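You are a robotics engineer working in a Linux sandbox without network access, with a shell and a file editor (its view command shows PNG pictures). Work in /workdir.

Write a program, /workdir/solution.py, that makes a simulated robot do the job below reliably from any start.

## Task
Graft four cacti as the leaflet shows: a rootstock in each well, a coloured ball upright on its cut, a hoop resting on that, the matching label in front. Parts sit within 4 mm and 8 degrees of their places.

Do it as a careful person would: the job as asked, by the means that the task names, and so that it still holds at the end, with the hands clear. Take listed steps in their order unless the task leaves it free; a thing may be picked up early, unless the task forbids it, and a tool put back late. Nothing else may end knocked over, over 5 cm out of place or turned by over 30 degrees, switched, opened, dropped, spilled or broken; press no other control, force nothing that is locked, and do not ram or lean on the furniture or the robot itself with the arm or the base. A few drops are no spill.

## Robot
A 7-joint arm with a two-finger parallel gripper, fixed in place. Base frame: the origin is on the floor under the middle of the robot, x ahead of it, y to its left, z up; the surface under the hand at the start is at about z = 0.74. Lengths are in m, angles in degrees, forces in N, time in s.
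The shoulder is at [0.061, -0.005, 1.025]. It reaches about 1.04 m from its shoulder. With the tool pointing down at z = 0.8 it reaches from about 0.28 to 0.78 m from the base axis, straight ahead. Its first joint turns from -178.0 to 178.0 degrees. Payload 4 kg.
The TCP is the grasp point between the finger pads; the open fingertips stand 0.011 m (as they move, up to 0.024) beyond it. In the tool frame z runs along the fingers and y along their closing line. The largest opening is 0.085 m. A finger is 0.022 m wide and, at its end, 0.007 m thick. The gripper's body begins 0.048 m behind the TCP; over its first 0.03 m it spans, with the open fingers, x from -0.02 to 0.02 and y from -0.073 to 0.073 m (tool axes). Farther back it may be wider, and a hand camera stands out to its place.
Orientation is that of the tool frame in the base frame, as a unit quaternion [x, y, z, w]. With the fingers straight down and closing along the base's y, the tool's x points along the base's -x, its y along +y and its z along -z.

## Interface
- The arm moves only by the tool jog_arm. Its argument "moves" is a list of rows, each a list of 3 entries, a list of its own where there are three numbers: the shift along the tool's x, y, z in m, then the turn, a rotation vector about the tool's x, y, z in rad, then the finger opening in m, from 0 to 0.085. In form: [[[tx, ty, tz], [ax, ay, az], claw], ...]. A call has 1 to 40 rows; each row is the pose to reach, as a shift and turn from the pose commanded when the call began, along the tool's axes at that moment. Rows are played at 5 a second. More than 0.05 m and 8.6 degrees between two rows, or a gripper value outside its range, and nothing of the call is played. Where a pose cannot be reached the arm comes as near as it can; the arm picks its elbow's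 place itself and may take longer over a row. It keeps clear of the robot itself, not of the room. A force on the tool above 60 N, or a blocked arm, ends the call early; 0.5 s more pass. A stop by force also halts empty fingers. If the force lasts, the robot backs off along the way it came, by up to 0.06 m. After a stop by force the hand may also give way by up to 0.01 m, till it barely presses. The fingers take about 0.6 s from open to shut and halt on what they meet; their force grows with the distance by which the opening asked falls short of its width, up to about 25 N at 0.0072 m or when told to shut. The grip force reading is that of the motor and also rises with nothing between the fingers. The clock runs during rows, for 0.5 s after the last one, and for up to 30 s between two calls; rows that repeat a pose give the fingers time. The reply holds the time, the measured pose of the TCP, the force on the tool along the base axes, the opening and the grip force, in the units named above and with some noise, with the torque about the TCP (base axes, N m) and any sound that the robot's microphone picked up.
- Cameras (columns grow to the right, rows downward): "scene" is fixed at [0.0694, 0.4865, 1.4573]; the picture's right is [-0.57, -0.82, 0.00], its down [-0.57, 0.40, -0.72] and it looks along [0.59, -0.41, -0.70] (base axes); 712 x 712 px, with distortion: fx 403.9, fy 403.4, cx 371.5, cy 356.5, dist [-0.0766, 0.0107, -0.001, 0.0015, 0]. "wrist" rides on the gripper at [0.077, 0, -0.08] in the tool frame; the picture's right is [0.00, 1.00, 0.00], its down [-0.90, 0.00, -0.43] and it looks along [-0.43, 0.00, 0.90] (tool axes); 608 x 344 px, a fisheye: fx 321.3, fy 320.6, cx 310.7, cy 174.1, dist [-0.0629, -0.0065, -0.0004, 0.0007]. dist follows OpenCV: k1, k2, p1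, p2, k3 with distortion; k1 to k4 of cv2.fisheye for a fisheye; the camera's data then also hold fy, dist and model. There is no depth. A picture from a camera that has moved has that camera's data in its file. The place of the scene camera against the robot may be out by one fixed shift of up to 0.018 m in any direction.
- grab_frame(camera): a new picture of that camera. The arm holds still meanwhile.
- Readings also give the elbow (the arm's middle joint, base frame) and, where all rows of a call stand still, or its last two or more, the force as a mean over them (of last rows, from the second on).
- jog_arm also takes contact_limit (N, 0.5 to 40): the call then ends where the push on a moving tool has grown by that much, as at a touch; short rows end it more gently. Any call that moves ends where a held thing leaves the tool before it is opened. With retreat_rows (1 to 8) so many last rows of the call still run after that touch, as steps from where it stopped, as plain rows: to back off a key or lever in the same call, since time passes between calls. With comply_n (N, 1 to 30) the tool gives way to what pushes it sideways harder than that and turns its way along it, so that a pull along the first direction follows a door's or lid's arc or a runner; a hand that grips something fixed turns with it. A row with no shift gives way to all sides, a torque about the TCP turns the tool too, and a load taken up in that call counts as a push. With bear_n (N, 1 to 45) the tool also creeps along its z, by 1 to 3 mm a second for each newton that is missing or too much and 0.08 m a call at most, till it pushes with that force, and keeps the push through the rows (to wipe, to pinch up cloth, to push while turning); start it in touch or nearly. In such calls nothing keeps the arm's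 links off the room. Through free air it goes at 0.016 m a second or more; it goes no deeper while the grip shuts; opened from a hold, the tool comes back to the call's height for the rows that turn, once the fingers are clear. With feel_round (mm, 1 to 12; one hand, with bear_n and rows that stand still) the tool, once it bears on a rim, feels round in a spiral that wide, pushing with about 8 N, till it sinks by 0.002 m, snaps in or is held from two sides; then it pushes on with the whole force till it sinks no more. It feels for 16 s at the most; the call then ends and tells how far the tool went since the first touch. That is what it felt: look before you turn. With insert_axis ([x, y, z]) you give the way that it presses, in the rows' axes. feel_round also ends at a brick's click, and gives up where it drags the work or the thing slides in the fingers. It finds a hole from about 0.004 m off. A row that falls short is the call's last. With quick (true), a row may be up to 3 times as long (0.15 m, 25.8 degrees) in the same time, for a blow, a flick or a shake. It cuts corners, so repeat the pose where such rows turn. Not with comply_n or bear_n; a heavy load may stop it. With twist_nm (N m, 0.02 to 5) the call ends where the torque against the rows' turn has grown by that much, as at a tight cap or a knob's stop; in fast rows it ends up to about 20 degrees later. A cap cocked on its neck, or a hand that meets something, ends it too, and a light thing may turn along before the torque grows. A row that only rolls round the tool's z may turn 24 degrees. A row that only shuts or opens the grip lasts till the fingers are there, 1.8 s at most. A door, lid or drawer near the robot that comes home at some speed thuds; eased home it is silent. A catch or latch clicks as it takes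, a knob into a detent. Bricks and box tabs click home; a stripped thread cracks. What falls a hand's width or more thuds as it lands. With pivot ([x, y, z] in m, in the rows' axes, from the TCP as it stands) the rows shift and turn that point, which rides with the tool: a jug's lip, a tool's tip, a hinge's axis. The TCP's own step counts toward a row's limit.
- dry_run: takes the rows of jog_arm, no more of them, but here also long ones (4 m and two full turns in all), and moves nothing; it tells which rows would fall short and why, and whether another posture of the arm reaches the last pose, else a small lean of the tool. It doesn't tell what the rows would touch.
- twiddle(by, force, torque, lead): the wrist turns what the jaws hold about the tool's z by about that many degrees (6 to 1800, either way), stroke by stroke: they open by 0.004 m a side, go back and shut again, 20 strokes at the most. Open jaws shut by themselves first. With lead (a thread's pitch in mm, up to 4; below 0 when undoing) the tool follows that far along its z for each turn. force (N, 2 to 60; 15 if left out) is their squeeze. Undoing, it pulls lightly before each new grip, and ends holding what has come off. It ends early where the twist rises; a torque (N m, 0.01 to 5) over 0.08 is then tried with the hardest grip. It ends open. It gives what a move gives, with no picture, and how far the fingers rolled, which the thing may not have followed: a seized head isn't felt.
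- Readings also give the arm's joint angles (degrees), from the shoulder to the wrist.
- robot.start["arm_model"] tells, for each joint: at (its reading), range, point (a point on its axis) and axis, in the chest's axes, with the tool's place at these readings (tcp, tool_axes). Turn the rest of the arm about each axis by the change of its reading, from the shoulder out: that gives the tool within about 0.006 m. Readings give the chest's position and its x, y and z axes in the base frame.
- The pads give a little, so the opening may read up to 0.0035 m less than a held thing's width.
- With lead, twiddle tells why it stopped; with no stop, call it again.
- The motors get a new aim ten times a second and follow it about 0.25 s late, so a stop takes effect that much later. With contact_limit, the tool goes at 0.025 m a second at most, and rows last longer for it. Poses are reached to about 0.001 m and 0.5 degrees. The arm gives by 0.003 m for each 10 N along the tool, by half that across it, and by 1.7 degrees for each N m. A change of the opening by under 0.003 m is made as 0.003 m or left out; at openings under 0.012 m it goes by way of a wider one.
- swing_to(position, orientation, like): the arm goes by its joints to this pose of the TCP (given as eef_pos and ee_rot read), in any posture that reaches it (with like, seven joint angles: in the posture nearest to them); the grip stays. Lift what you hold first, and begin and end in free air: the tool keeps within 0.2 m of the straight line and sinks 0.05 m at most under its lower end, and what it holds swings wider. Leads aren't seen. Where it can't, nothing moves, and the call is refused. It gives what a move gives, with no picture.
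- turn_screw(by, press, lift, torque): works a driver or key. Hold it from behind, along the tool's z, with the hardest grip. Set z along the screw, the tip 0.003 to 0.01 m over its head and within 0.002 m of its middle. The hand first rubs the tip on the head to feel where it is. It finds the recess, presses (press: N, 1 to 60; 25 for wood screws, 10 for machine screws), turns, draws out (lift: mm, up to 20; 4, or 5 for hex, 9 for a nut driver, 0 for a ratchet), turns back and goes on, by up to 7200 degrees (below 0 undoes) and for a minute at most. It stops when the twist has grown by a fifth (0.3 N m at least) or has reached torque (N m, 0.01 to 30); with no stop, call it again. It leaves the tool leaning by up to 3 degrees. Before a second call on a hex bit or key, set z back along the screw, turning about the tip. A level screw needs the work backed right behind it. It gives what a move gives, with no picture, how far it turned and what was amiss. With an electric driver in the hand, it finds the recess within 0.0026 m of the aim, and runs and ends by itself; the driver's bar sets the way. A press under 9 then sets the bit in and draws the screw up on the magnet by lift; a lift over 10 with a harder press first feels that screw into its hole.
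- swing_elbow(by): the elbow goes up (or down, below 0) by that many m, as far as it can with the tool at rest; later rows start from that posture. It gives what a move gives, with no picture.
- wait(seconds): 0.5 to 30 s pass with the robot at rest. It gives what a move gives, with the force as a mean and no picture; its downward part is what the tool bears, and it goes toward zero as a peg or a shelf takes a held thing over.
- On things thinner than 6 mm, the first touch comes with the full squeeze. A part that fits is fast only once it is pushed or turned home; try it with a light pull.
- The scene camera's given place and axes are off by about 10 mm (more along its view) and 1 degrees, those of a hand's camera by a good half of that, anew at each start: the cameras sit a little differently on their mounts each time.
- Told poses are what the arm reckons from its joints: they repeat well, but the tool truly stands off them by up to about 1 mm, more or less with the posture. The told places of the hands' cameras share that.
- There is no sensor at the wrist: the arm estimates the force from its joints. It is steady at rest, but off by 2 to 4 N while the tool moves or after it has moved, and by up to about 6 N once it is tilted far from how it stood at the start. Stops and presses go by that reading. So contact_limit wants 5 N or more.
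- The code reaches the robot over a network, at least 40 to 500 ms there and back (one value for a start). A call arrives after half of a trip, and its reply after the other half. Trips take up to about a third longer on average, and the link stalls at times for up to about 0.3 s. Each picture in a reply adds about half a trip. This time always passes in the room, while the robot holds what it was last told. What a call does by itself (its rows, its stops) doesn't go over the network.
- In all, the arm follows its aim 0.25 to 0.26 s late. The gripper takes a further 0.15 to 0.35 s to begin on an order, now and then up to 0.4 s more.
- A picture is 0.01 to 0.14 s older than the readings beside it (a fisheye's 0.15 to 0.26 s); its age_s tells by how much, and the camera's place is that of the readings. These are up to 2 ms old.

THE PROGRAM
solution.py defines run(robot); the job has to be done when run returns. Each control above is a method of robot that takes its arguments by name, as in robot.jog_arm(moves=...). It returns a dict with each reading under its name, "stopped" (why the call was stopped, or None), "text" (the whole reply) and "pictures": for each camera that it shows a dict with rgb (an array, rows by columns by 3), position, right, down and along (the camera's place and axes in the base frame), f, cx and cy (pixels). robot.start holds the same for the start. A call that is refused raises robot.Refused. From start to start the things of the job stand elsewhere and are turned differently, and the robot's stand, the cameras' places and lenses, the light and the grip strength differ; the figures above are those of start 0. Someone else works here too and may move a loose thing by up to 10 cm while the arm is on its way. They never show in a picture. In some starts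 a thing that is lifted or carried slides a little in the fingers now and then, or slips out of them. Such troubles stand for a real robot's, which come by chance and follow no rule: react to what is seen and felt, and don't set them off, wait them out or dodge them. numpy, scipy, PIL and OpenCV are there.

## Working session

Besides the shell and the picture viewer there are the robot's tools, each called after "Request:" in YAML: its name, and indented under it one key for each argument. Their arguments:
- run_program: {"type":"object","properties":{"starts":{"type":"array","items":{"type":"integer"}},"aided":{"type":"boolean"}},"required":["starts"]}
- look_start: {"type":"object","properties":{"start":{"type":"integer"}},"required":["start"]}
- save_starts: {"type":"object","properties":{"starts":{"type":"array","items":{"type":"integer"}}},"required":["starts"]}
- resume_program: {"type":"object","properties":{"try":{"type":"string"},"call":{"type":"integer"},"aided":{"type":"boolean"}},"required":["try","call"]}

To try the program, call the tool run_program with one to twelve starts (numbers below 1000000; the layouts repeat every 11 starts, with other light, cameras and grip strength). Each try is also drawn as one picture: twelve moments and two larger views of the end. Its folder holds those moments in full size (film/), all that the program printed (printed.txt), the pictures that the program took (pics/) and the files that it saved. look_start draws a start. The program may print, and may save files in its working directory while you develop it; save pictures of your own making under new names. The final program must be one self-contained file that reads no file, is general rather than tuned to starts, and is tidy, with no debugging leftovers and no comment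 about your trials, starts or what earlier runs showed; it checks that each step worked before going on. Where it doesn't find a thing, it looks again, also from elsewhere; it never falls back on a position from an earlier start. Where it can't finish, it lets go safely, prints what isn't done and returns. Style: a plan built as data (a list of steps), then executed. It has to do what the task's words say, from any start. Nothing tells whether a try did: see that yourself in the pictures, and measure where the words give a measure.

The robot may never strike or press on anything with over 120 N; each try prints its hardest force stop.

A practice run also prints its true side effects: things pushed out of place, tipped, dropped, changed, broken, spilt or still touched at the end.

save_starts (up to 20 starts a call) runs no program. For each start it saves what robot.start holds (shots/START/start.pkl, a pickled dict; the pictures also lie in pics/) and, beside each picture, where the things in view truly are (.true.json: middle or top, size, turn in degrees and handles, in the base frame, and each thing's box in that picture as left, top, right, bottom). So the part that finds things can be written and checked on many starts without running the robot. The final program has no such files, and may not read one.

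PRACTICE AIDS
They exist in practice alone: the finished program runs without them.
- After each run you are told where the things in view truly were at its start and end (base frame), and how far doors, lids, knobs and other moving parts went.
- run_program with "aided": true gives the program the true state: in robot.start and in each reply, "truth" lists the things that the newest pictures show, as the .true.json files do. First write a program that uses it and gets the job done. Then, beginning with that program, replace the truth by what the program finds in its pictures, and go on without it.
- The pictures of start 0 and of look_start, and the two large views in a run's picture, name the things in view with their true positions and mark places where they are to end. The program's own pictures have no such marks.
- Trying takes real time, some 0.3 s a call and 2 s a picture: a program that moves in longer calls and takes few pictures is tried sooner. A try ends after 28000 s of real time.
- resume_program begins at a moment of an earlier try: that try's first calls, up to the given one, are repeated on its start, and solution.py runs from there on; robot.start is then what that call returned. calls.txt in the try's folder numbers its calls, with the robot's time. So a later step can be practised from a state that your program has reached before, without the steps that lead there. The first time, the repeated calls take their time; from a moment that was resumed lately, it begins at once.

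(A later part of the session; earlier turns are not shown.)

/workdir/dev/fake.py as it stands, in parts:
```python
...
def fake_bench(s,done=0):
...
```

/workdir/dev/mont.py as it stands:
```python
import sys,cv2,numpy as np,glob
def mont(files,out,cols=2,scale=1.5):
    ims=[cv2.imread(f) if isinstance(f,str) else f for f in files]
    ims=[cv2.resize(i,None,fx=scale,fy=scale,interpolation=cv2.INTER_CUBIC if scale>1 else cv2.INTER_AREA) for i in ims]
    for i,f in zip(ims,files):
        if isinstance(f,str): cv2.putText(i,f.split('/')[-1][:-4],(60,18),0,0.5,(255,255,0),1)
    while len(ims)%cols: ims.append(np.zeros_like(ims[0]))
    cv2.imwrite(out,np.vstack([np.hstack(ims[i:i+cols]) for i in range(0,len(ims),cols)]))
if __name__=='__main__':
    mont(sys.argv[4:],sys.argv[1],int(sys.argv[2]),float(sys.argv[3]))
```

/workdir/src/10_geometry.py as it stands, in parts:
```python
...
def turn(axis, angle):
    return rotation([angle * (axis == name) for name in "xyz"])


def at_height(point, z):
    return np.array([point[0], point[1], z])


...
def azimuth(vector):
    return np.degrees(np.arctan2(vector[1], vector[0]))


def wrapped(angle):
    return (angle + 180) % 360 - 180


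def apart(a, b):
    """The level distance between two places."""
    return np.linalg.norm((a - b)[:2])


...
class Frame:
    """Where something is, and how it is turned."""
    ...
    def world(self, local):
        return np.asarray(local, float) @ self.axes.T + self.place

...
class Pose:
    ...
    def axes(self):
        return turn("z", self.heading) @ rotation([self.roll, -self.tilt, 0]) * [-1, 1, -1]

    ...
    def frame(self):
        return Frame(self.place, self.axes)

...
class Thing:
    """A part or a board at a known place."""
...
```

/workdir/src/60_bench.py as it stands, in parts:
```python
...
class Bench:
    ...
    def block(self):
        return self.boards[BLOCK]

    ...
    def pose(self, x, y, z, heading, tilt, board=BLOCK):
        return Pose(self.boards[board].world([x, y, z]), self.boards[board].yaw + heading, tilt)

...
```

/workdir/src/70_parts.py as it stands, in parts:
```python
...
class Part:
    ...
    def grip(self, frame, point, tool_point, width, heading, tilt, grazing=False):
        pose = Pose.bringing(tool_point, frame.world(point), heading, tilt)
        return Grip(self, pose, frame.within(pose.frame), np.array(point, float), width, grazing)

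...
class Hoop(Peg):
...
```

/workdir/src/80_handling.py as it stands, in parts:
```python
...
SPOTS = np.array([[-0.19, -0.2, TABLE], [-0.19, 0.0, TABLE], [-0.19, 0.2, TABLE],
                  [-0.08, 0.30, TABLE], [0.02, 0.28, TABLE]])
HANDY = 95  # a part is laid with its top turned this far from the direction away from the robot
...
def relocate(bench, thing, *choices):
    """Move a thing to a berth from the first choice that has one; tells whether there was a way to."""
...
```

```bash
cd /workdir && grep -n -E "^==|relocate|TROUBLE|DROP|examined|missed|width|settle|met |board" runs/021_start104/out.txt | awk '/the hoop at well 1/{f=1} /label/{f=0} f' | cut -c1-230; grep -n -E "^==|relocate|TROUBLE|DROP|examined|missed|width|settle|met |board" runs/021_start101/out.txt | awk '/the hoop at well 1/{f=1} /label/{f=0} f' | cut -c1-230 | head -30
```

```text
209:== the hoop at well 1
210:  relocate hoop F(0.5771 -0.4320 0.8740 y-0.2 l0.0) P(0.5506 -0.4319 0.8809 h-0.2 t10.0) 0.016 berths P(0.5459 -0.0517 0.8869 h-0.2 t10.0) (0,)
212:  width 0.0159 21.9 [-2.2, 0.0, 1.4]
214:  !! DROP hoop 8 F(0.4459 -0.3664 0.9389 y179.8 l170.0)
216:  TROUBLE it slipped out of the fingers
246:  examined hoop [ 0.367 -0.279  0.77 ] F(0.3720 -0.2533 0.7487 y-114.9 l105.3) TRUE-est [ 0.8 -0.5 -0.1] yaw 65.0 tilt 104
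247:== the hoop at well 1
248:  relocate hoop F(0.3720 -0.2533 0.7487 y-114.9 l105.3) P(0.4271 -0.2789 0.7731 h335.1 t15.0) 0.08 lying_berths P(0.3800 -0.3727 0.7585 h230.8 t-0.3) ()
250:  width 0.0807 21.5 [-2.9, -1.0, 2.3]
252:  !! DROP hoop 3 F(0.4271 -0.2789 0.8251 y155.1 l165.0)
253:  TROUBLE it slipped out of the fingers
283:  examined hoop [ 0.406 -0.243  0.77 ] F(0.3944 -0.2629 0.7483 y62.0 l109.2) TRUE-est [ 1.1 -0.4  0.3] yaw 62.0 tilt 108
284:== the hoop at well 1
285:  relocate hoop F(0.3944 -0.2629 0.7483 y62.0 l109.2) P(0.4342 -0.2843 0.7720 h331.7 t15.0) 0.08 lying_berths P(0.3892 -0.3615 0.7585 h230.8 t-4.2) ()
287:  width 0.0807 21.7 [-3.9, -0.9, 1.5]
319:  examined hoop [ 0.434 -0.34   0.77 ] F(0.4214 -0.3241 0.7512 y-38.7 l87.6) TRUE-est [-0.6  0.3  2.4] yaw -39.0 tilt 90
320:== the hoop at well 2
321:  relocate hoop F(0.4214 -0.3241 0.7512 y-38.7 l87.6) P(0.3664 -0.3319 0.7683 h51.2 t-45.0) 0.004 store_berths P(0.6161 -0.4156 0.8342 h266.5 t42.6) (0,)
323:  width 0.0049 20.0 [-5.0, 0.7, 2.4]
325:  !! DROP hoop 9 F(0.3664 -0.3319 0.8813 y-128.8 l135.0)
327:  TROUBLE it slipped out of the fingers
357:  examined hoop [ 0.401 -0.336  0.77 ] F(0.4019 -0.3366 0.7514 y153.6 l87.5) TRUE-est [-1.5  0.2  2.3] yaw -26.0 tilt 90
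358:== the hoop at well 2
359:  relocate hoop F(0.4019 -0.3366 0.7514 y153.6 l87.5) P(0.3500 -0.3561 0.7664 h243.8 t45.0) 0.004 store_berths P(0.6138 -0.4129 0.8343 h93.7 t-42.5) (0,)
361:  width 0.0049 19.4 [-3.9, 0.7, 2.5]
364:  board [-0.653  0.179  0.   ] F(0.5773 -0.4353 0.9251 y3.7 l1.9) TRUE-est [-0.1  4.3 -0.2] yaw -180.0 tilt 2
365:  !! missed [ 0.749 -0.304 24.183] [-5.3, -0.4, 3.8]
366:  settle [ 0.076 -0.001 -0.083]
368:  board [0. 0. 0.] F(0.5761 -0.4368 0.9262 y-0.9 l3.2) TRUE-est [ 0.8  3.4 -0.3] yaw 175.0 tilt 3
369:  !! missed [ 0.328 -0.316 23.674] [-4.1, 1.1, 4.1]
370:  !! missed [ 0.385  0.072 23.861] [-3.2, 0.4, 3.7]
371:  !! missed [-0.239 -0.611 25.917] [-4.9, 1.0, 3.4]
372:  !! missed [ 1.694 -0.021 22.631] [-2.5, 1.3, 6.2]
373:  !! missed [-0.228 -0.476 25.787] [-4.3, 0.0, 1.5]
374:  !! missed [ 0.749 -0.523 25.604] [-4.1, 1.0, 0.8]
375:  !! missed [ 1.021 -0.132 22.718] [-3.2, -1.3, 6.6]
376:  !! missed [ 0.675 -0.565 25.33 ] [-7.3, -0.1, 1.9]
377:  !! missed [ 1.468 -0.286 22.244] [-5.4, 0.3, 2.7]
378:  !! missed [ 0.244 -0.413 25.947] [-6.2, 1.5, 1.2]
379:  !! missed [-0.005 -0.806 25.26 ] [-5.0, -0.9, 1.9]
380:  !! missed [ 1.26   0.174 22.088] [-2.7, 0.2, 6.4]
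381:  !! missed [ 0.018 -0.606 24.901] [-6.9, 1.4, 2.0]
382:  !! missed [ 0.238 -0.501 25.19 ] [-5.5, 1.4, 2.4]
383:  !! missed [-0.252 -0.322 25.304] [-3.9, 2.3, 3.2]
384:  !! missed [ 0.414 -0.618 24.547] [-3.6, 0.4, 1.5]
385:  !! missed [ 0.057 -0.638 24.974] [-6.9, -0.8, 2.8]
386:  !! missed [ 0.178 -0.655 24.273] [-4.9, 0.3, 4.2]
387:  !! missed [ 0.065 -0.896 24.701] [-5.4, 0.9, 3.1]
388:  !! missed [ 0.391 -0.384 23.944] [-4.8, 0.8, 3.5]
389:  !! missed [-0.056 -0.428 24.258] [-4.6, -0.6, 3.3]
390:  !! missed [ 0.032 -0.69  23.733] [-3.4, 0.7, 1.3]
391:  !! missed [-0.146 -0.733 24.061] [-4.5, 0.4, 3.1]
392:  TROUBLE it does not find its holes
395:  board [0. 0. 0.] F(0.5762 -0.4313 0.9251 y7.1 l6.0) TRUE-est [ 0.2 12.8  1.6] yaw 175.0 tilt 12
396:  !! missed [-0.596 -1.469 24.756] [-4.6, 1.2, 3.1]
398:  board [0. 0. 0.] F(0.5785 -0.4257 0.9252 y3.8 l0.3) TRUE-est [ 1.8 13.7  0.8] yaw 168.0 tilt 13
399:  !! missed [-0.337 -0.919 23.949] [-4.4, 0.6, 1.6]
400:  !! missed [ 0.207 -0.117 23.55 ] [-3.7, 0.1, 2.7]
401:  !! missed [-0.152 -1.719 23.147] [-4.0, -1.8, 6.3]
402:  !! missed [-0.322 -0.419 22.751] [-3.8, -0.7, 0.9]
403:  !! missed [-0.071 -1.084 22.347] [-5.6, -0.9, 4.1]
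404:  met False [ 0.123  0.585 -4.852]
435:  examined hoop [ 0.619 -0.452  0.77 ] F(0.5843 -0.4511 0.7800 y0.9 l91.2) TRUE-est [-0.4  1.1 -0.3] yaw -179.0 tilt 90
436:== the hoop at well 2
437:  relocate hoop F(0.5843 -0.4511 0.7800 y0.9 l91.2) P(0.5454 -0.3884 0.8028 h-89.1 t-5.0) 0.004 lying_berths P(0.4176 -0.1843 0.7725 h70.9 t-3.8) ()
439:  width 0.0049 18.8 [-0.1, -0.3, 1.2]
471:  examined hoop [ 0.386 -0.111  0.77 ] F(0.4027 -0.1121 0.7511 y161.0 l89.2) TRUE-est [-0.4 -0.3  0.7] yaw -19.0 tilt 90
472:== the hoop at well 3
473:  relocate hoop F(0.4027 -0.1121 0.7511 y161.0 l89.2) P(0.3536 -0.1381 0.7702 h70.9 t-45.0) 0.004 store_berths P(0.6163 -0.4153 0.8337 h-94.3 t44.2) (0,)
475:  width 0.0049 19.4 [-5.2, 1.3, 2.3]
478:  board [0. 0. 0.] F(0.5776 -0.4289 0.9257 y-0.3 l3.1) TRUE-est [-0.6 -0.8 -0.8] yaw -178.0 tilt 2
479:  !! missed [ 0.344 -0.174 25.991] [-4.4, 1.5, 2.8]
480:  settle [0.066 0.    0.068]
482:  board [0. 0. 0.] F(0.5772 -0.4337 0.9258 y7.2 l0.7) TRUE-est [-1.3  3.9  0.2] yaw -178.0 tilt 2
483:  !! missed [ 1.114 -0.205 23.686] [-4.0, 0.1, 4.4]
484:  !! missed [ 1.38  -0.522 23.515] [-4.0, 2.0, 2.3]
485:  !! missed [ 0.408 -0.005 25.933] [-4.1, 1.1, 1.7]
486:  !! missed [ 0.32   0.394 24.339] [-2.2, 0.6, 2.7]
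487:  !! missed [ 0.953 -0.659 23.956] [-3.6, 1.3, 1.0]
488:  !! missed [ 0.605 -0.119 25.962] [-4.2, 2.3, 2.6]
489:  met False [-0.045  0.775  1.068]
510:== the hoop at well 3
511:  relocate hoop F(0.5771 -0.4320 0.8740 y-0.2 l0.0) P(0.5506 -0.4319 0.8809 h-0.2 t10.0) 0.016 berths P(0.5454 -0.2117 0.8869 h-0.2 t10.0) (2,)
513:  width 0.0159 21.8 [-0.1, 0.6, 2.0]
517:  board [-0.281 -0.17   0.   ] F(0.5712 -0.2123 0.9318 y-0.8 l0.8) TRUE-est [-0.  -0.6  0.1] yaw 179.0 tilt 0
518:  met False [ 0.595  0.046 -0.081]
539:== the hoop at well 4
540:  relocate hoop F(0.5769 -0.4820 0.8740 y-0.2 l0.0) P(0.5504 -0.4819 0.8809 h-0.2 t10.0) 0.016 berths P(0.5451 -0.2917 0.8869 h-0.2 t10.0) (3,)
542:  width 0.0159 22.0 [-1.4, -0.1, 1.1]
546:  board [-0.252 -0.336  0.   ] F(0.5709 -0.2917 0.9319 y-0.1 l0.6) TRUE-est [ 0.2 -0.9  0. ] yaw 0.0 tilt 0
547:  met False [0.08  0.169 0.007]
568:== the hoop at well 1
569:  relocate hoop F(0.5767 -0.5320 0.8740 y-0.2 l0.0) P(0.5491 -0.5319 0.8808 h-0.2 t13.0) 0.016 berths P(0.5448 -0.0517 0.8868 h-0.2 t13.0) (0,)
571:  width 0.0159 22.2 [-0.2, 2.4, 2.3]
575:  board [-0.505 -0.051  0.   ] F(0.5720 -0.0511 0.9315 y-0.3 l0.5) TRUE-est [ 0.1 -0.4  0.5] yaw 0.0 tilt 0
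576:  met False [-0.425  0.388  0.08 ]
597:== the hoop at well 2
598:  relocate hoop F(0.5763 -0.5820 0.8740 y-0.2 l0.0) P(0.5450 -0.5819 0.8805 h-0.2 t22.0) 0.016 berths P(0.5408 -0.1317 0.8865 h-0.2 t22.0) (1,)
600:  width 0.0159 21.9 [-0.3, 1.2, -0.4]
604:  board [-0.362 -0.012  0.   ] F(0.5738 -0.1313 0.9321 y-0.1 l0.1) TRUE-est [ 1.2 -0.8 -0.1] yaw -1.0 tilt 0
605:  met False [ 0.103  0.077 -0.19 ]
209:== the hoop at well 1
210:  relocate hoop F(0.1988 -0.6208 0.8740 y-54.6 l0.0) P(0.1834 -0.5992 0.8809 h-54.6 t10.0) 0.016 berths P(0.4894 -0.3740 0.8869 h-54.6 t10.0) (0,)
212:  width 0.0161 34.7 [0.2, -1.0, 1.5]
214:  !! DROP hoop 37 F(0.4731 -0.3856 0.9389 y125.4 l170.0)
216:  TROUBLE it slipped out of the fingers
246:  examined hoop [ 0.593 -0.315  0.77 ] F(0.6007 -0.3092 0.7512 y-73.5 l89.5) TRUE-est [0.9 0.6 0.4] yaw -73.0 tilt 90
247:== the hoop at well 1
248:  relocate hoop F(0.6007 -0.3092 0.7512 y-73.5 l89.5) P(0.6654 -0.3296 0.7708 h-163.6 t-40.0) 0.004 store_berths P(0.2359 -0.6425 0.8178 h-148.3 t49.5) (0,)
250:  width 0.0047 32.1 [0.5, 1.9, 1.0]
252:  !! DROP hoop 5 F(0.6654 -0.3296 0.8465 y16.4 l140.0)
254:  TROUBLE it slipped out of the fingers
284:  examined hoop [ 0.62  -0.308  0.77 ] F(0.6177 -0.3048 0.7510 y-64.3 l89.5) TRUE-est [ 1.4 -0.   0.6] yaw -64.0 tilt 90
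285:== the hoop at well 1
286:  relocate hoop F(0.6177 -0.3048 0.7510 y-64.3 l89.5) P(0.6714 -0.3211 0.7706 h-154.3 t-40.0) 0.004 store_berths P(0.2358 -0.6425 0.8328 h-148.2 t49.5) (0,)
288:  width 0.0047 32.5 [0.7, 1.3, 0.7]
291:  board [0. 0. 0.] F(0.2004 -0.6199 0.9273 y-55.9 l2.2) TRUE-est [-0.4  0.2 -0.3] yaw -54.0 tilt 1
292:  !! missed [-0.309 -0.528 26.304] [-0.6, -1.1, 1.4]
293:  settle [ 0.052 -0.     0.045]
295:  board [0. 0. 0.] F(0.2011 -0.6184 0.9254 y-54.7 l1.0) TRUE-est [-0.3  0.2 -0.4] yaw -52.0 tilt 1
296:  !! missed [-0.345 -0.175 26.199] [-0.3, 0.0, 0.9]
297:  !! missed [ 0.127 -0.36  26.07 ] [-0.7, -1.6, 1.4]
298:  !! missed [ 0.11  -0.313 26.151] [-2.8, -0.5, 0.2]
299:  met False [ 0.5   -0.437 -0.053]
320:== the hoop at well 2
321:  relocate hoop F(0.1988 -0.6208 0.8740 y-54.6 l0.0) P(0.1834 -0.5992 0.8809 h-54.6 t10.0) 0.016 berths P(0.4242 -0.4203 0.8869 h-54.6 t10.0) (1,)
323:  width 0.0161 34.9 [0.5, -0.3, 0.9]
325:  !! DROP hoop 2 F(0.1834 -0.5992 0.9292 y125.4 l170.0)
326:  TROUBLE it slipped out of the fingers
347:== the hoop at well 2
348:  relocate hoop F(0.1988 -0.6208 0.8740 y-54.6 l0.0) P(0.1834 -0.5992 0.8809 h-54.6 t10.0) 0.016 berths P(0.4242 -0.4203 0.8869 h-54.6 t10.0) (1,)
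```

```bash
cd /workdir && cat dev/crop.py | head -20; sed -n '376,383p' runs/021_start103/out.txt; grep -E "^(357|358|360|361|362|363|364) " runs/021_start103/moves.txt; python3 dev/crop.py 0 0 608 344 2 1.3 021_start103:359,393,426,460,495,524
```

```text
import sys,cv2,numpy as np,pickle,os
sys.path.insert(0,'/workdir/dev')
from mont import mont
# crop.py x0 y0 x1 y1 cols scale run:pic,pic ...   (pic = call number as in out.txt)
if os.path.exists('/workdir/v/m1.png'): os.remove('/workdir/v/m1.png')
x0,y0,x1,y1,cols=map(int,sys.argv[1:6]); ims=[]
for a in sys.argv[7:]:
    r,ps=a.split(':'); L=[]
    with open('/workdir/runs/%s/log.pkl'%r,'rb') as f:
        try:
            while True: L.append(pickle.load(f))
        except EOFError: pass
    for p in ps.split(','):
        i=cv2.imdecode(np.frombuffer(list(L[int(p)][2]['pictures'].values())[-1]['rgb'],np.uint8),1)[y0:y1,x0:x1,::-1]
        i=np.clip(i*min(2,235/np.percentile(i,99.5)),0,255).astype(np.uint8)
        i=cv2.resize(i,None,fx=float(sys.argv[6]),fy=float(sys.argv[6]),interpolation=cv2.INTER_CUBIC if float(sys.argv[6])>1 else cv2.INTER_AREA)
        cv2.putText(i,p,(4,14),0,0.5,(255,255,0),1); ims.append(i)
mont(ims,'/workdir/v/m1.png',cols,1)
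  examined hoop [ 0.725 -0.205  0.77 ] F(0.7306 -0.2070 0.7518 y-110.5 l92.7) TRUE-est [ 1.4  0.8 -3.8] yaw -110.0 tilt 90
== the hoop at well 3
  relocate hoop F(0.7306 -0.2070 0.7518 y-110.5 l92.7) P(0.7902 -0.2294 0.7637 h339.4 t35.0) 0.08 store_berths P(0.6499 -0.2853 0.8098 h99.9 t-57.7) (1,)
  [pic 359]
  width 0.0664 0.0 [-1.1, 0.6, 1.2]
  TROUBLE the fingers did not close on it
  [pic 368]
  [pic 372]
357 jog_arm 749.2 [0.73, -0.2914, 0.9401] [-22.5, 59.5, 5.1, 29.2, -4.8, 81.4, 2.3] [-1.8, 1.0, 0.0] 0.0851 0.0  
358 jog_arm 756.6 [0.7904, -0.2298, 0.8073] [-24.4, 56.9, -15.3, 73.9, 44.1, 19.2, 141.0] [-1.0, 0.1, 1.7] 0.0851 0.0  
360 jog_arm 757.7 [0.7904, -0.2297, 0.8079] [-24.4, 56.9, -15.4, 73.9, 44.0, 19.3, 141.0] [-1.0, 0.0, 1.6] 0.0851 0.1  
361 jog_arm 760.3 [0.7907, -0.2297, 0.7637] [-22.2, 60.6, -10.9, 74.3, 45.7, 14.1, 137.4] [-1.0, 0.5, -0.7] 0.0851 0.0  
362 jog_arm 762.3 [0.7906, -0.2295, 0.764] [-22.2, 60.5, -11.0, 74.3, 45.7, 14.2, 137.4] [-1.1, 0.6, 1.2] 0.0664 0.0  
363 jog_arm 763.9 [0.7906, -0.2296, 0.7641] [-22.2, 60.5, -11.0, 74.3, 45.7, 14.2, 137.4] [-1.0, 0.4, 0.9] 0.0664 0.1  
364 jog_arm 765.6 [0.7661, -0.2208, 0.8011] [-22.4, 54.3, -11.0, 80.7, 45.8, 14.0, 136.3] [-2.5, -1.1, 0.7] 0.0659 0.0  Traceback (most recent call last):
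  File "/workdir/dev/crop.py", line 14, in <module>
    i=cv2.imdecode(np.frombuffer(list(L[int(p)][2]['pictures'].values())[-1]['rgb'],np.uint8),1)[y0:y1,x0:x1,::-1]
                                 ~~~~~~~~~~~~~~~~~~~~~~~~~~~~~~~~~~~~~~~^^^^
IndexError: list index out of range
```

```bash
cd /workdir && python3 dev/crop.py 0 0 608 344 2 1.3 021_start103:359,393,460,495
```

```text
(no output)
```

View /workdir/v/m1.png

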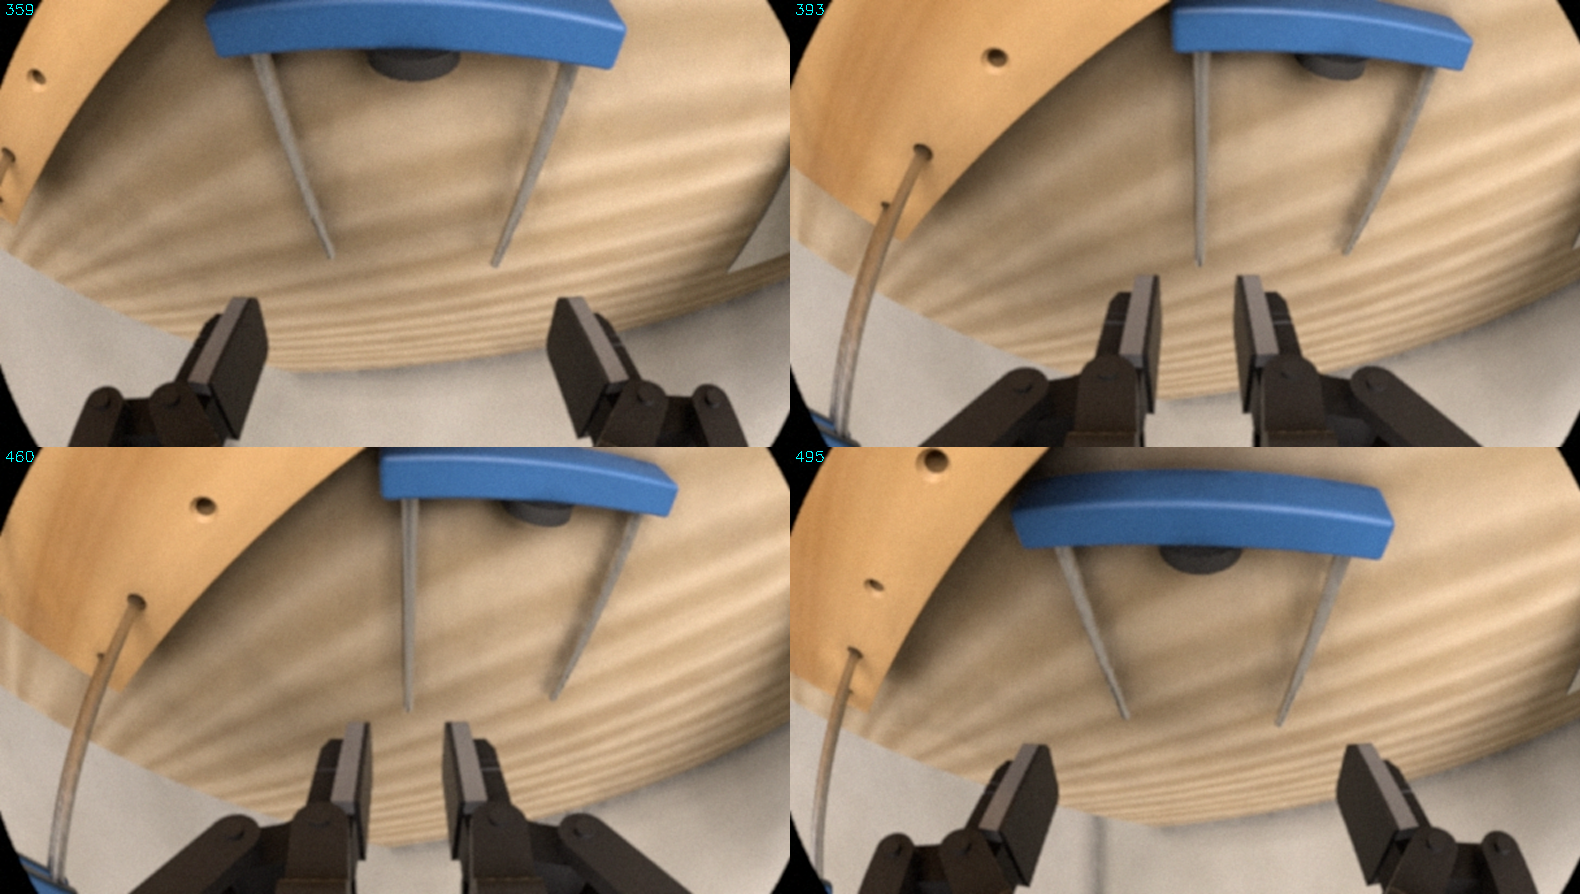

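```bash
cd /workdir && cat dev/lib.py dev/fake.py
```

```text
import glob,pickle,sys,os,json
import numpy as np, cv2
sys.path.insert(0,'/workdir/dev')
from mont import mont
np.set_printoptions(precision=4,suppress=True,linewidth=200)
def note(*a):
    if VERB[0]: print(*a)
VERB=[True]
def truly(*a): return ""
for f in sorted(glob.glob('/workdir/src/*.py')):
    exec(compile(open(f).read(),f,'exec'),globals())
Frame.__repr__ = lambda s: 'F(%.4f %.4f %.4f y%.1f l%.1f)' % (*s.place, s.yaw, s.lean)
Pose.__repr__ = lambda s: 'P(%.4f %.4f %.4f h%.1f t%.1f)' % (*s.place, s.heading, s.tilt)
def load(run):
    out=[]
    with open('/workdir/runs/%s/log.pkl'%run,'rb') as f:
        while True:
            try: n,kw,r=pickle.load(f)
            except EOFError: break
            for c,p in r.get('pictures',{}).items():
                p['rgb']=cv2.imdecode(np.frombuffer(p['rgb'],np.uint8),1)
            out.append((n,kw,r))
    return out
def pics(run):
    L=load(run); out=[]; last=L[0][2]
    for i,(n,kw,r) in enumerate(L):
        if 'eef_pos' in r: last=r
        if n=='grab_frame' and 'wrist' in r['pictures']:
            out.append(dict(i=i,pic=r['pictures']['wrist'],reading=last,truth=r.get('truth')))
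    import re
    n=[int(x) for x in re.findall(r'pic (\d+)',open('/workdir/runs/%s/out.txt'%run).read().split('calib')[0])][-7:]
    return L,[p for p in out if p['i']>=n[0]]
def bgr(rgb): return np.clip(rgb,0,255).astype(np.uint8)[...,::-1].copy()
def draw(im,view,frame,shape,col=(0,255,0),k=1):
    for s in shape.solids:
        p,n=silhouette(view,frame,s)
        for q in (view.project(frame.world(p))+.5)*k-.5: cv2.circle(im,tuple(np.round(q).astype(int)),0 if k<2 else 1,col,-1)
def recal(P):
    v0=VERB[0]; VERB[0]=False
    V=[View(p['pic']) for p in P[:7]]
    b=spot_block(V[0]); b=refine_board(V[0],BLOCK,b,0.015,6); m,b=calibrate(V,b); VERB[0]=v0
    return m,b,white_balance(V,b)
def hand(p): return Frame(np.array(p['reading']['eef_pos']),Rotation.from_quat(p['reading']['ee_rot']).as_matrix())
def nearest(p,key,at):
    T=[t for t in p['truth'] if key in t['name']]
    return min(T,key=lambda t:np.linalg.norm((np.array(t['centre'])-at)[:2])) if T else None
def boards(b): return [Thing(BLOCK,b),Thing(RACK,b.nudged([.005,-.335,0,0,0,0]))]
def kind_of(t):
    n=t['name']; c=n.split()[0]
    return Rootstock() if 'root' in n else Hoop() if 'hoop' in n else Ball(c) if 'ball' in n else Label(c)
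MID={'Rootstock':0,'Ball':.002,'Hoop':-.062,'Label':-.02}
OLD=['009_start0']+['010_start%d'%s for s in range(1,7)]+['011_start%d'%s for s in range(7,13)]
def show(view,part,frames,half=40,k=4,others=(),reach=0.003):
    c=view.project(frames[0].world(part.middle)); x0,y0=np.round(c-half).astype(int)
    M=np.float32([[k,0,-x0*k+(k-1)/2],[0,k,-y0*k+(k-1)/2]]); im=cv2.warpAffine(bgr(view.rgb),M,(2*half*k,2*half*k),flags=cv2.INTER_CUBIC)
    for f,col in zip(frames,[(0,255,0),(255,255,0),(255,0,255)]):
        for s in part.shape.solids:
            p,n=silhouette(view,f,s); w=f.world(p); px=view.project(w)
            vis=~view.hidden(w+0.0005*n@view.axes[:,:2].T,[Thing(part,f),*others])
            for q in px[vis]@M[:,:2].T+M[:,2]: cv2.circle(im,tuple(np.round(q).astype(int)),1 if k>2 else 0,col,-1)
    return im
def true_things(P,b,skip):
    out=[]
    for t in {(t['name'],tuple(np.round(t['centre'],3))):t for p in P for t in p['truth']}.values():
        k=kind_of(t)
        if t['tilt']<5 and not (skip and t['centre']==skip['centre']): out.append(Thing(k,Frame.upright(*t['centre'][:2],b.yaw,t['centre'][2]-MID[type(k).__name__])))
    return out
# offline planning bench with a perfect fake robot
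LAY=pickle.load(open('/workdir/dev/layouts.pkl','rb'))
class FakeRobot:
    Refused=RuntimeError
    def __init__(s,start): s.start=start
def kind_of(t):
    n=t['name']; c=n.split()[0]
    return Rootstock() if 'root' in n else Hoop() if 'hoop' in n else Ball(c) if 'ball' in n else Label(c)
def fake_bench(s,done=0):
    p,yaw,T,start=LAY[s]; b=Bench(FakeRobot(start)); b.boards[BLOCK]=Frame.upright(*p[:2],yaw); b.boards[RACK]=b.block.nudged([.0048,-.335,0,0,0,0])
    for t in T:
        k=kind_of(t); z={Rootstock:.785,Ball:.751,Hoop:.874,Label:.802}[type(k)]
        b.loose.append(Thing(k,Frame.upright(*t['centre'][:2],yaw,z)))
    for st in PLAN[:done]:
        t=min((t for t in b.loose if t.kind==st.part),key=lambda t:apart(t.frame.place,b.block.place)); b.loose.remove(t)
        b.seated[st]=Thing(st.part,st.part.seat(BLOCK,b.block,st.well))
    b.log=[]
    def move(*goals,speed=.2,beyond=25):
        fr,last=b.arm.path(b.arm.pose,goals,speed,beyond); h=b.arm.pose.heading
        for g in goals:
            g=b.arm.wound(g,h,beyond); b.log.append(((np.linalg.norm(b.arm.wrist(g).place),b.arm.reaches(g)),g.heading-h)); h=g.heading
        b.arm.pose=last
    b.arm.move=move
    return b
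def pick(b,thing,grip): b.arm.pose=b.arm.wound(grip.pose,0); b.arm.load=grip; b.grip=grip; b.log=[]
def deliver(b,berth):
    arm,part,held=b.arm,b.arm.load.part,b.arm.load.held; b.berth=berth
    start,end=(pose.frame.carrying(held).within(b.block) for pose in (arm.pose,berth.pose))
    b.carry(berth.pose.shifted(part.hover*UP),part.corners(start,end))
NOTES=[]
def note(*a): NOTES.append(a)
```

```bash
cd /workdir && export OMP_NUM_THREADS=1 && cat > dev/tmp.py <<'E'
exec(open('/workdir/dev/lib.py').read()); exec(open('/workdir/dev/fake.py').read())
def job(a):
    s,done=a; out=[]
    for spot in SPOTS[:3]:
        b=fake_bench(s,done); part=Hoop()
        b.loose.remove(min((t for t in b.loose if t.kind==part),key=lambda t:apart(t.frame.place,b.block.place)))
        place=b.block.world(spot)
        f=Frame(np.zeros(3),turn('z',azimuth(place)+HANDY+90)@turn('x',90))
        assert abs(wrapped(azimuth(f.axes[:,2])-azimuth(place)-HANDY))<1
        g=Frame(place-at_height(f.world(part.middle),f.world(part.shape.points)[:,2].min()),f.axes)
        t=Thing(part,g); b.loose.append(t)
        ok=relocate(b,t,store_berths)
        out.append('%2.0f s%d t%3.0f'%(b.grip.width*1000,b.berth.socket[1],b.berth.pose.tilt) if ok else 'X')
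    return ' / '.join(out)
import multiprocessing as mp
with mp.Pool(2) as pool:
    for s in range(11): print(s,*pool.map(job,[(s,d) for d in (8,9,11)],1),sep='  |  ',flush=True)
E
time python3 dev/tmp.py
```

```text
0  |   4 s0 t 45 /  4 s0 t 45 /  4 s0 t 45  |  80 s1 t 40 / 80 s1 t 45 / 80 s1 t 45  |  80 s2 t 45 / 80 s2 t 45 / 80 s2 t 45
1  |   4 s0 t 45 /  4 s0 t 45 /  4 s0 t 45  |  80 s1 t 45 / 80 s1 t 45 / 80 s1 t 45  |  80 s2 t 50 / 80 s2 t 45 / 80 s2 t 45
2  |   4 s0 t 45 /  4 s0 t 45 /  4 s0 t 45  |  80 s1 t 45 / 80 s1 t 45 / 80 s1 t 45  |  80 s2 t 45 / 80 s2 t 45 / 80 s2 t 45
3  |   4 s0 t 45 /  4 s0 t 45 /  4 s0 t 45  |  80 s1 t 40 / 80 s1 t 45 / 80 s1 t 45  |  80 s2 t 45 / 80 s2 t 45 / 80 s2 t 45
4  |   4 s0 t 45 /  4 s0 t 45 /  4 s0 t 45  |  80 s1 t 40 / 80 s1 t 45 / 80 s1 t 45  |  80 s2 t 45 / 80 s2 t 45 / 80 s2 t 45
5  |   4 s0 t 45 /  4 s0 t 45 /  4 s0 t 45  |  80 s1 t 45 / 80 s1 t 45 / 80 s1 t 45  |  80 s2 t 50 / 80 s2 t 45 / 80 s2 t 45
6  |   4 s0 t 45 /  4 s0 t 45 /  4 s0 t 45  |  80 s1 t 45 / 80 s1 t 45 / 80 s1 t 45  |  80 s2 t 50 / 80 s2 t 45 / 80 s2 t 45
7  |   4 s0 t 45 /  4 s0 t 45 /  4 s0 t 45  |  80 s1 t 40 / 80 s1 t 45 / 80 s1 t 45  |  80 s2 t 45 / 80 s2 t 45 / 80 s2 t 45
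8  |   4 s0 t 45 /  4 s0 t 45 /  4 s0 t 45  |  80 s1 t 40 / 80 s1 t 45 / 80 s1 t 45  |  80 s2 t 45 / 80 s2 t 45 / 80 s2 t 45
9  |   4 s0 t 45 /  4 s0 t 45 /  4 s0 t 45  |  80 s1 t 40 / 80 s1 t 45 / 80 s1 t 45  |  80 s2 t 45 / 80 s2 t 45 / 80 s2 t 45
10  |   4 s0 t 45 /  4 s0 t 45 /  4 s0 t 45  |  80 s1 t 45 / 80 s1 t 45 / 80 s1 t 45  |  80 s2 t 45 / 80 s2 t 45 / 80 s2 t 45
real	2m38.228s
user	3m56.702s
sys	0m0.327s
```

```bash
cd /workdir && cat dev/hoopcases.py dev/hooptest.py dev/heldtest.py dev/exams.py; ls runs | tr '\n' ' '; du -sh runs; df -h . | tail -1
```

```text
exec(open('/workdir/dev/exam.py').read().split('def job')[0])
C=pickle.load(open('/workdir/dev/hoops.pkl','rb')) if os.path.exists('/workdir/dev/hoops.pkl') else {}
VERB[0]=False
for run in sorted(os.path.basename(d) for a in sys.argv[1:] for d in glob.glob('/workdir/runs/'+a+('' if 'start' in a else '_*'))):
    cs=[c for c in cases(run) if c[0]==Hoop()]
    if not cs: continue
    L,P=pics(run); m,b,bal=recal(P)
    for part,place,ps in cs:
        Q=[p for p in P if p['i'] in ps]; V=[View(p['pic'],m,bal,boards(b)) for p in Q]
        T=[t for p in Q for t in p['truth'] if kind_of(t)==part and apart(np.array(t['centre']),place)<0.10]
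        if not T: continue
        t=min(T,key=lambda t:apart(np.array(t['centre']),place)-(t['tilt']>5)); O=true_things(Q,b,t); f=rough_frame(V,part.probes,place,O)
        C['%s@%d'%(run,ps[-1])]=dict(true=t,Q=Q,m=m,bal=bal,block=(b.place,b.axes),rough=(f.place,f.axes))
pickle.dump(C,open('/workdir/dev/hoops.pkl','wb')); print(len(C))
exec(open('/workdir/dev/lib.py').read()); VERB[0]=False
C=pickle.load(open('/workdir/dev/hoops.pkl','rb'))
def make(mode):
  def align_legs(views, hoops, legs, span):
    points = np.array([[x, 0, -z] for x in legs for z in np.linspace(*span, 50)])
    lines = np.array([hoop.world(points) for hoop in hoops])
    total = -100.0 * (lines[..., 2].min(1) < TABLE)
    for view in views:
        light = blurred(np.log(view.rgb + 20), 0.7)
        aside = LEG_RADIUS * unit(np.cross(lines - view.place, lines[:, 1:2] - lines[:, :1]))
        middle, edge = view.project(lines), view.project(lines + aside)
        across = 0.7 * unit(edge - middle)
        clear = view.sees(middle) * sample(1 - cv2.dilate(view.painted(BLUE), np.ones((5, 5))), middle)
        def step(k): p = middle + k * (edge - middle); return np.linalg.norm(cv2.blur(sample(light, p + across) - sample(light, p - across), (5, 1)), axis=-1)
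        if mode==0: S=[np.sqrt(step(-1)),np.sqrt(step(1))]
        if mode==1: S=[np.sqrt(np.mean([step(k) for k in (-1,-.5,0,.5,1)],0))]
        if mode==2: S=[np.sqrt(step(k)) for k in (-1,-.5,0,.5,1)]
        if mode==3: S=[np.sqrt(step(k)) for k in (-.7,.7)]
        if mode==4: S=[np.sqrt(step(k)+step(k/2)) for k in (-.9,.9)]
        for s in S: total += np.log((s * clear).reshape(len(hoops), len(legs), -1).mean(-1) + 0.01).sum(1)
    return hoops[total.argmax()]
  return align_legs
def job(key):
    global align_legs, rough_frame
    cv2.setNumThreads(1); c=C[key]; b=Frame(*c['block']); V=[View(p['pic'],c['m'],c['bal'],boards(b)) for p in c['Q']]; O=true_things(c['Q'],b,c['true']); out=[]
    rough_frame=lambda *a: Frame(*c['rough'])
    for mode in range(5):
        align_legs=make(mode); f=Hoop().make_out(V,None,O)
        out.append(np.linalg.norm(np.array(c['true']['centre'])-f.world([0,0,-.062]))*1000 if f else 99)
    return key,c['true']['tilt'],np.round(out,1)
import multiprocessing as mp
with mp.Pool(2) as pool: R=pool.map(job,list(C))
for r in R: print(*r)
print(np.mean([np.minimum(r[2],10) for r in R],0))
exec(open('/workdir/dev/hooptest.py').read().split('def job')[0])
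import re
def job(run):
    global align_legs
    cv2.setNumThreads(1); L,P=pics(run); m,b,bal=recal(P); out=[]
    for n in re.findall(r'pic (\d+)\]\n   fit hoop 1 .*\n  board',open('/workdir/runs/%s/out.txt'%run).read()):
        p=[p for p in P if p['i']==int(n)][0]; h=hand(p); pose=Pose.of(h)
        if not .01<p['reading']['opening']<.02: continue
        g=Hoop().bar_grip(Frame.upright(0,0),pose.tilt); f=h.carrying(g.held); v=View(p['pic'],m,bal,boards(b)); t=nearest(p,'hoop',f.place); r=[t['tilt']]
        for mode in (0,1):
            align_legs=make(mode); s=Hoop().remeasure(v,f,g); r+=[s.local(t['centre'])[1]*1000, f.local(s.world([0,0,-.13]))[1]*1000]
        out.append(r)
    return out
import multiprocessing as mp
runs=sorted(os.path.basename(d) for a in sys.argv[1:] for d in glob.glob('/workdir/runs/'+a+('' if 'start' in a else '_*')))
with mp.Pool(2) as pool: R=np.array(sum(pool.map(job,runs),[]))
print(len(R),R.mean(0),R.std(0)); d=R[:,2]-R[:,4]; print(d.std()); print(R[np.argsort(-abs(d))[:8]].round(1))
# replay examine with jittered places; prints only the bad ones
exec(open('/workdir/dev/exam.py').read().split('def job')[0])
def job(run,key,n):
    cv2.setNumThreads(1); VERB[0]=False
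    L,P=pics(run); m,b,bal=recal(P); out=[]; dice=np.random.default_rng(1)
    for part,place,ps in cases(run):
        if isinstance(part,Ball) or key not in str(part)+'@%d'%ps[-1]: continue
        Q=[p for p in P if p['i'] in ps]; V=[View(p['pic'],m,bal,boards(b)) for p in Q]
        T=[t for p in Q for t in p['truth'] if kind_of(t)==part and apart(np.array(t['centre']),place)<0.10]
        if not T: continue
        t=min(T,key=lambda t:apart(np.array(t['centre']),place)-(t['tilt']>5)); O=true_things(Q,b,t); r=[]; bad=0
        for k in range(n):
            f=part.make_out(V,place+dice.normal(0,.003,3),O)
            if f:
                e=np.linalg.norm(np.array(t['centre'])-f.world([0,0,MID[type(part).__name__]]))*1000; r.append('%.0f/%.1f'%(f.lean,e)); bad+=e>3 or abs(f.lean-t['tilt'])>4.5
            else: r.append('none'); bad+=1
        out.append((bad,'%s@%d %s tilt %d %s'%(run,ps[-1],part,t['tilt'],r)))
    return out
runs=sorted(os.path.basename(d) for a in sys.argv[3:] for d in glob.glob('/workdir/runs/'+a+('' if 'start' in a else '_*')))
import multiprocessing as mp
with mp.Pool(2) as pool: R=sum(pool.starmap(job,[(r,sys.argv[1],int(sys.argv[2])) for r in runs],1),[])
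print(len(R),'cases',sum(b for b,_ in R),'bad',*[m for b,m in R if b],sep='\n')
002_start2 003_start0 004_start0 005_start0 006_start0 007_start17 008_start1 008_start10 008_start11 008_start2 008_start3 008_start4 008_start5 008_start7 008_start8 008_start9 009_start0 010_start1 010_start2 010_start3 010_start4 010_start5 010_start6 011_start1 011_start10 011_start11 011_start12 011_start2 011_start7 011_start8 011_start9 012_start8 013_start1 013_start5 013_start7 013_start9 016_start110 016_start112 016_start122 016_start137 017_start100 017_start119 017_start139 018_start119 019_start100 019_start102 019_start119 019_start9 020_start101 020_start103 020_start104 020_start105 021_start101 021_start103 021_start104 4.3G	runs
/dev/vda        252G  6.1G   76G   8% /
```

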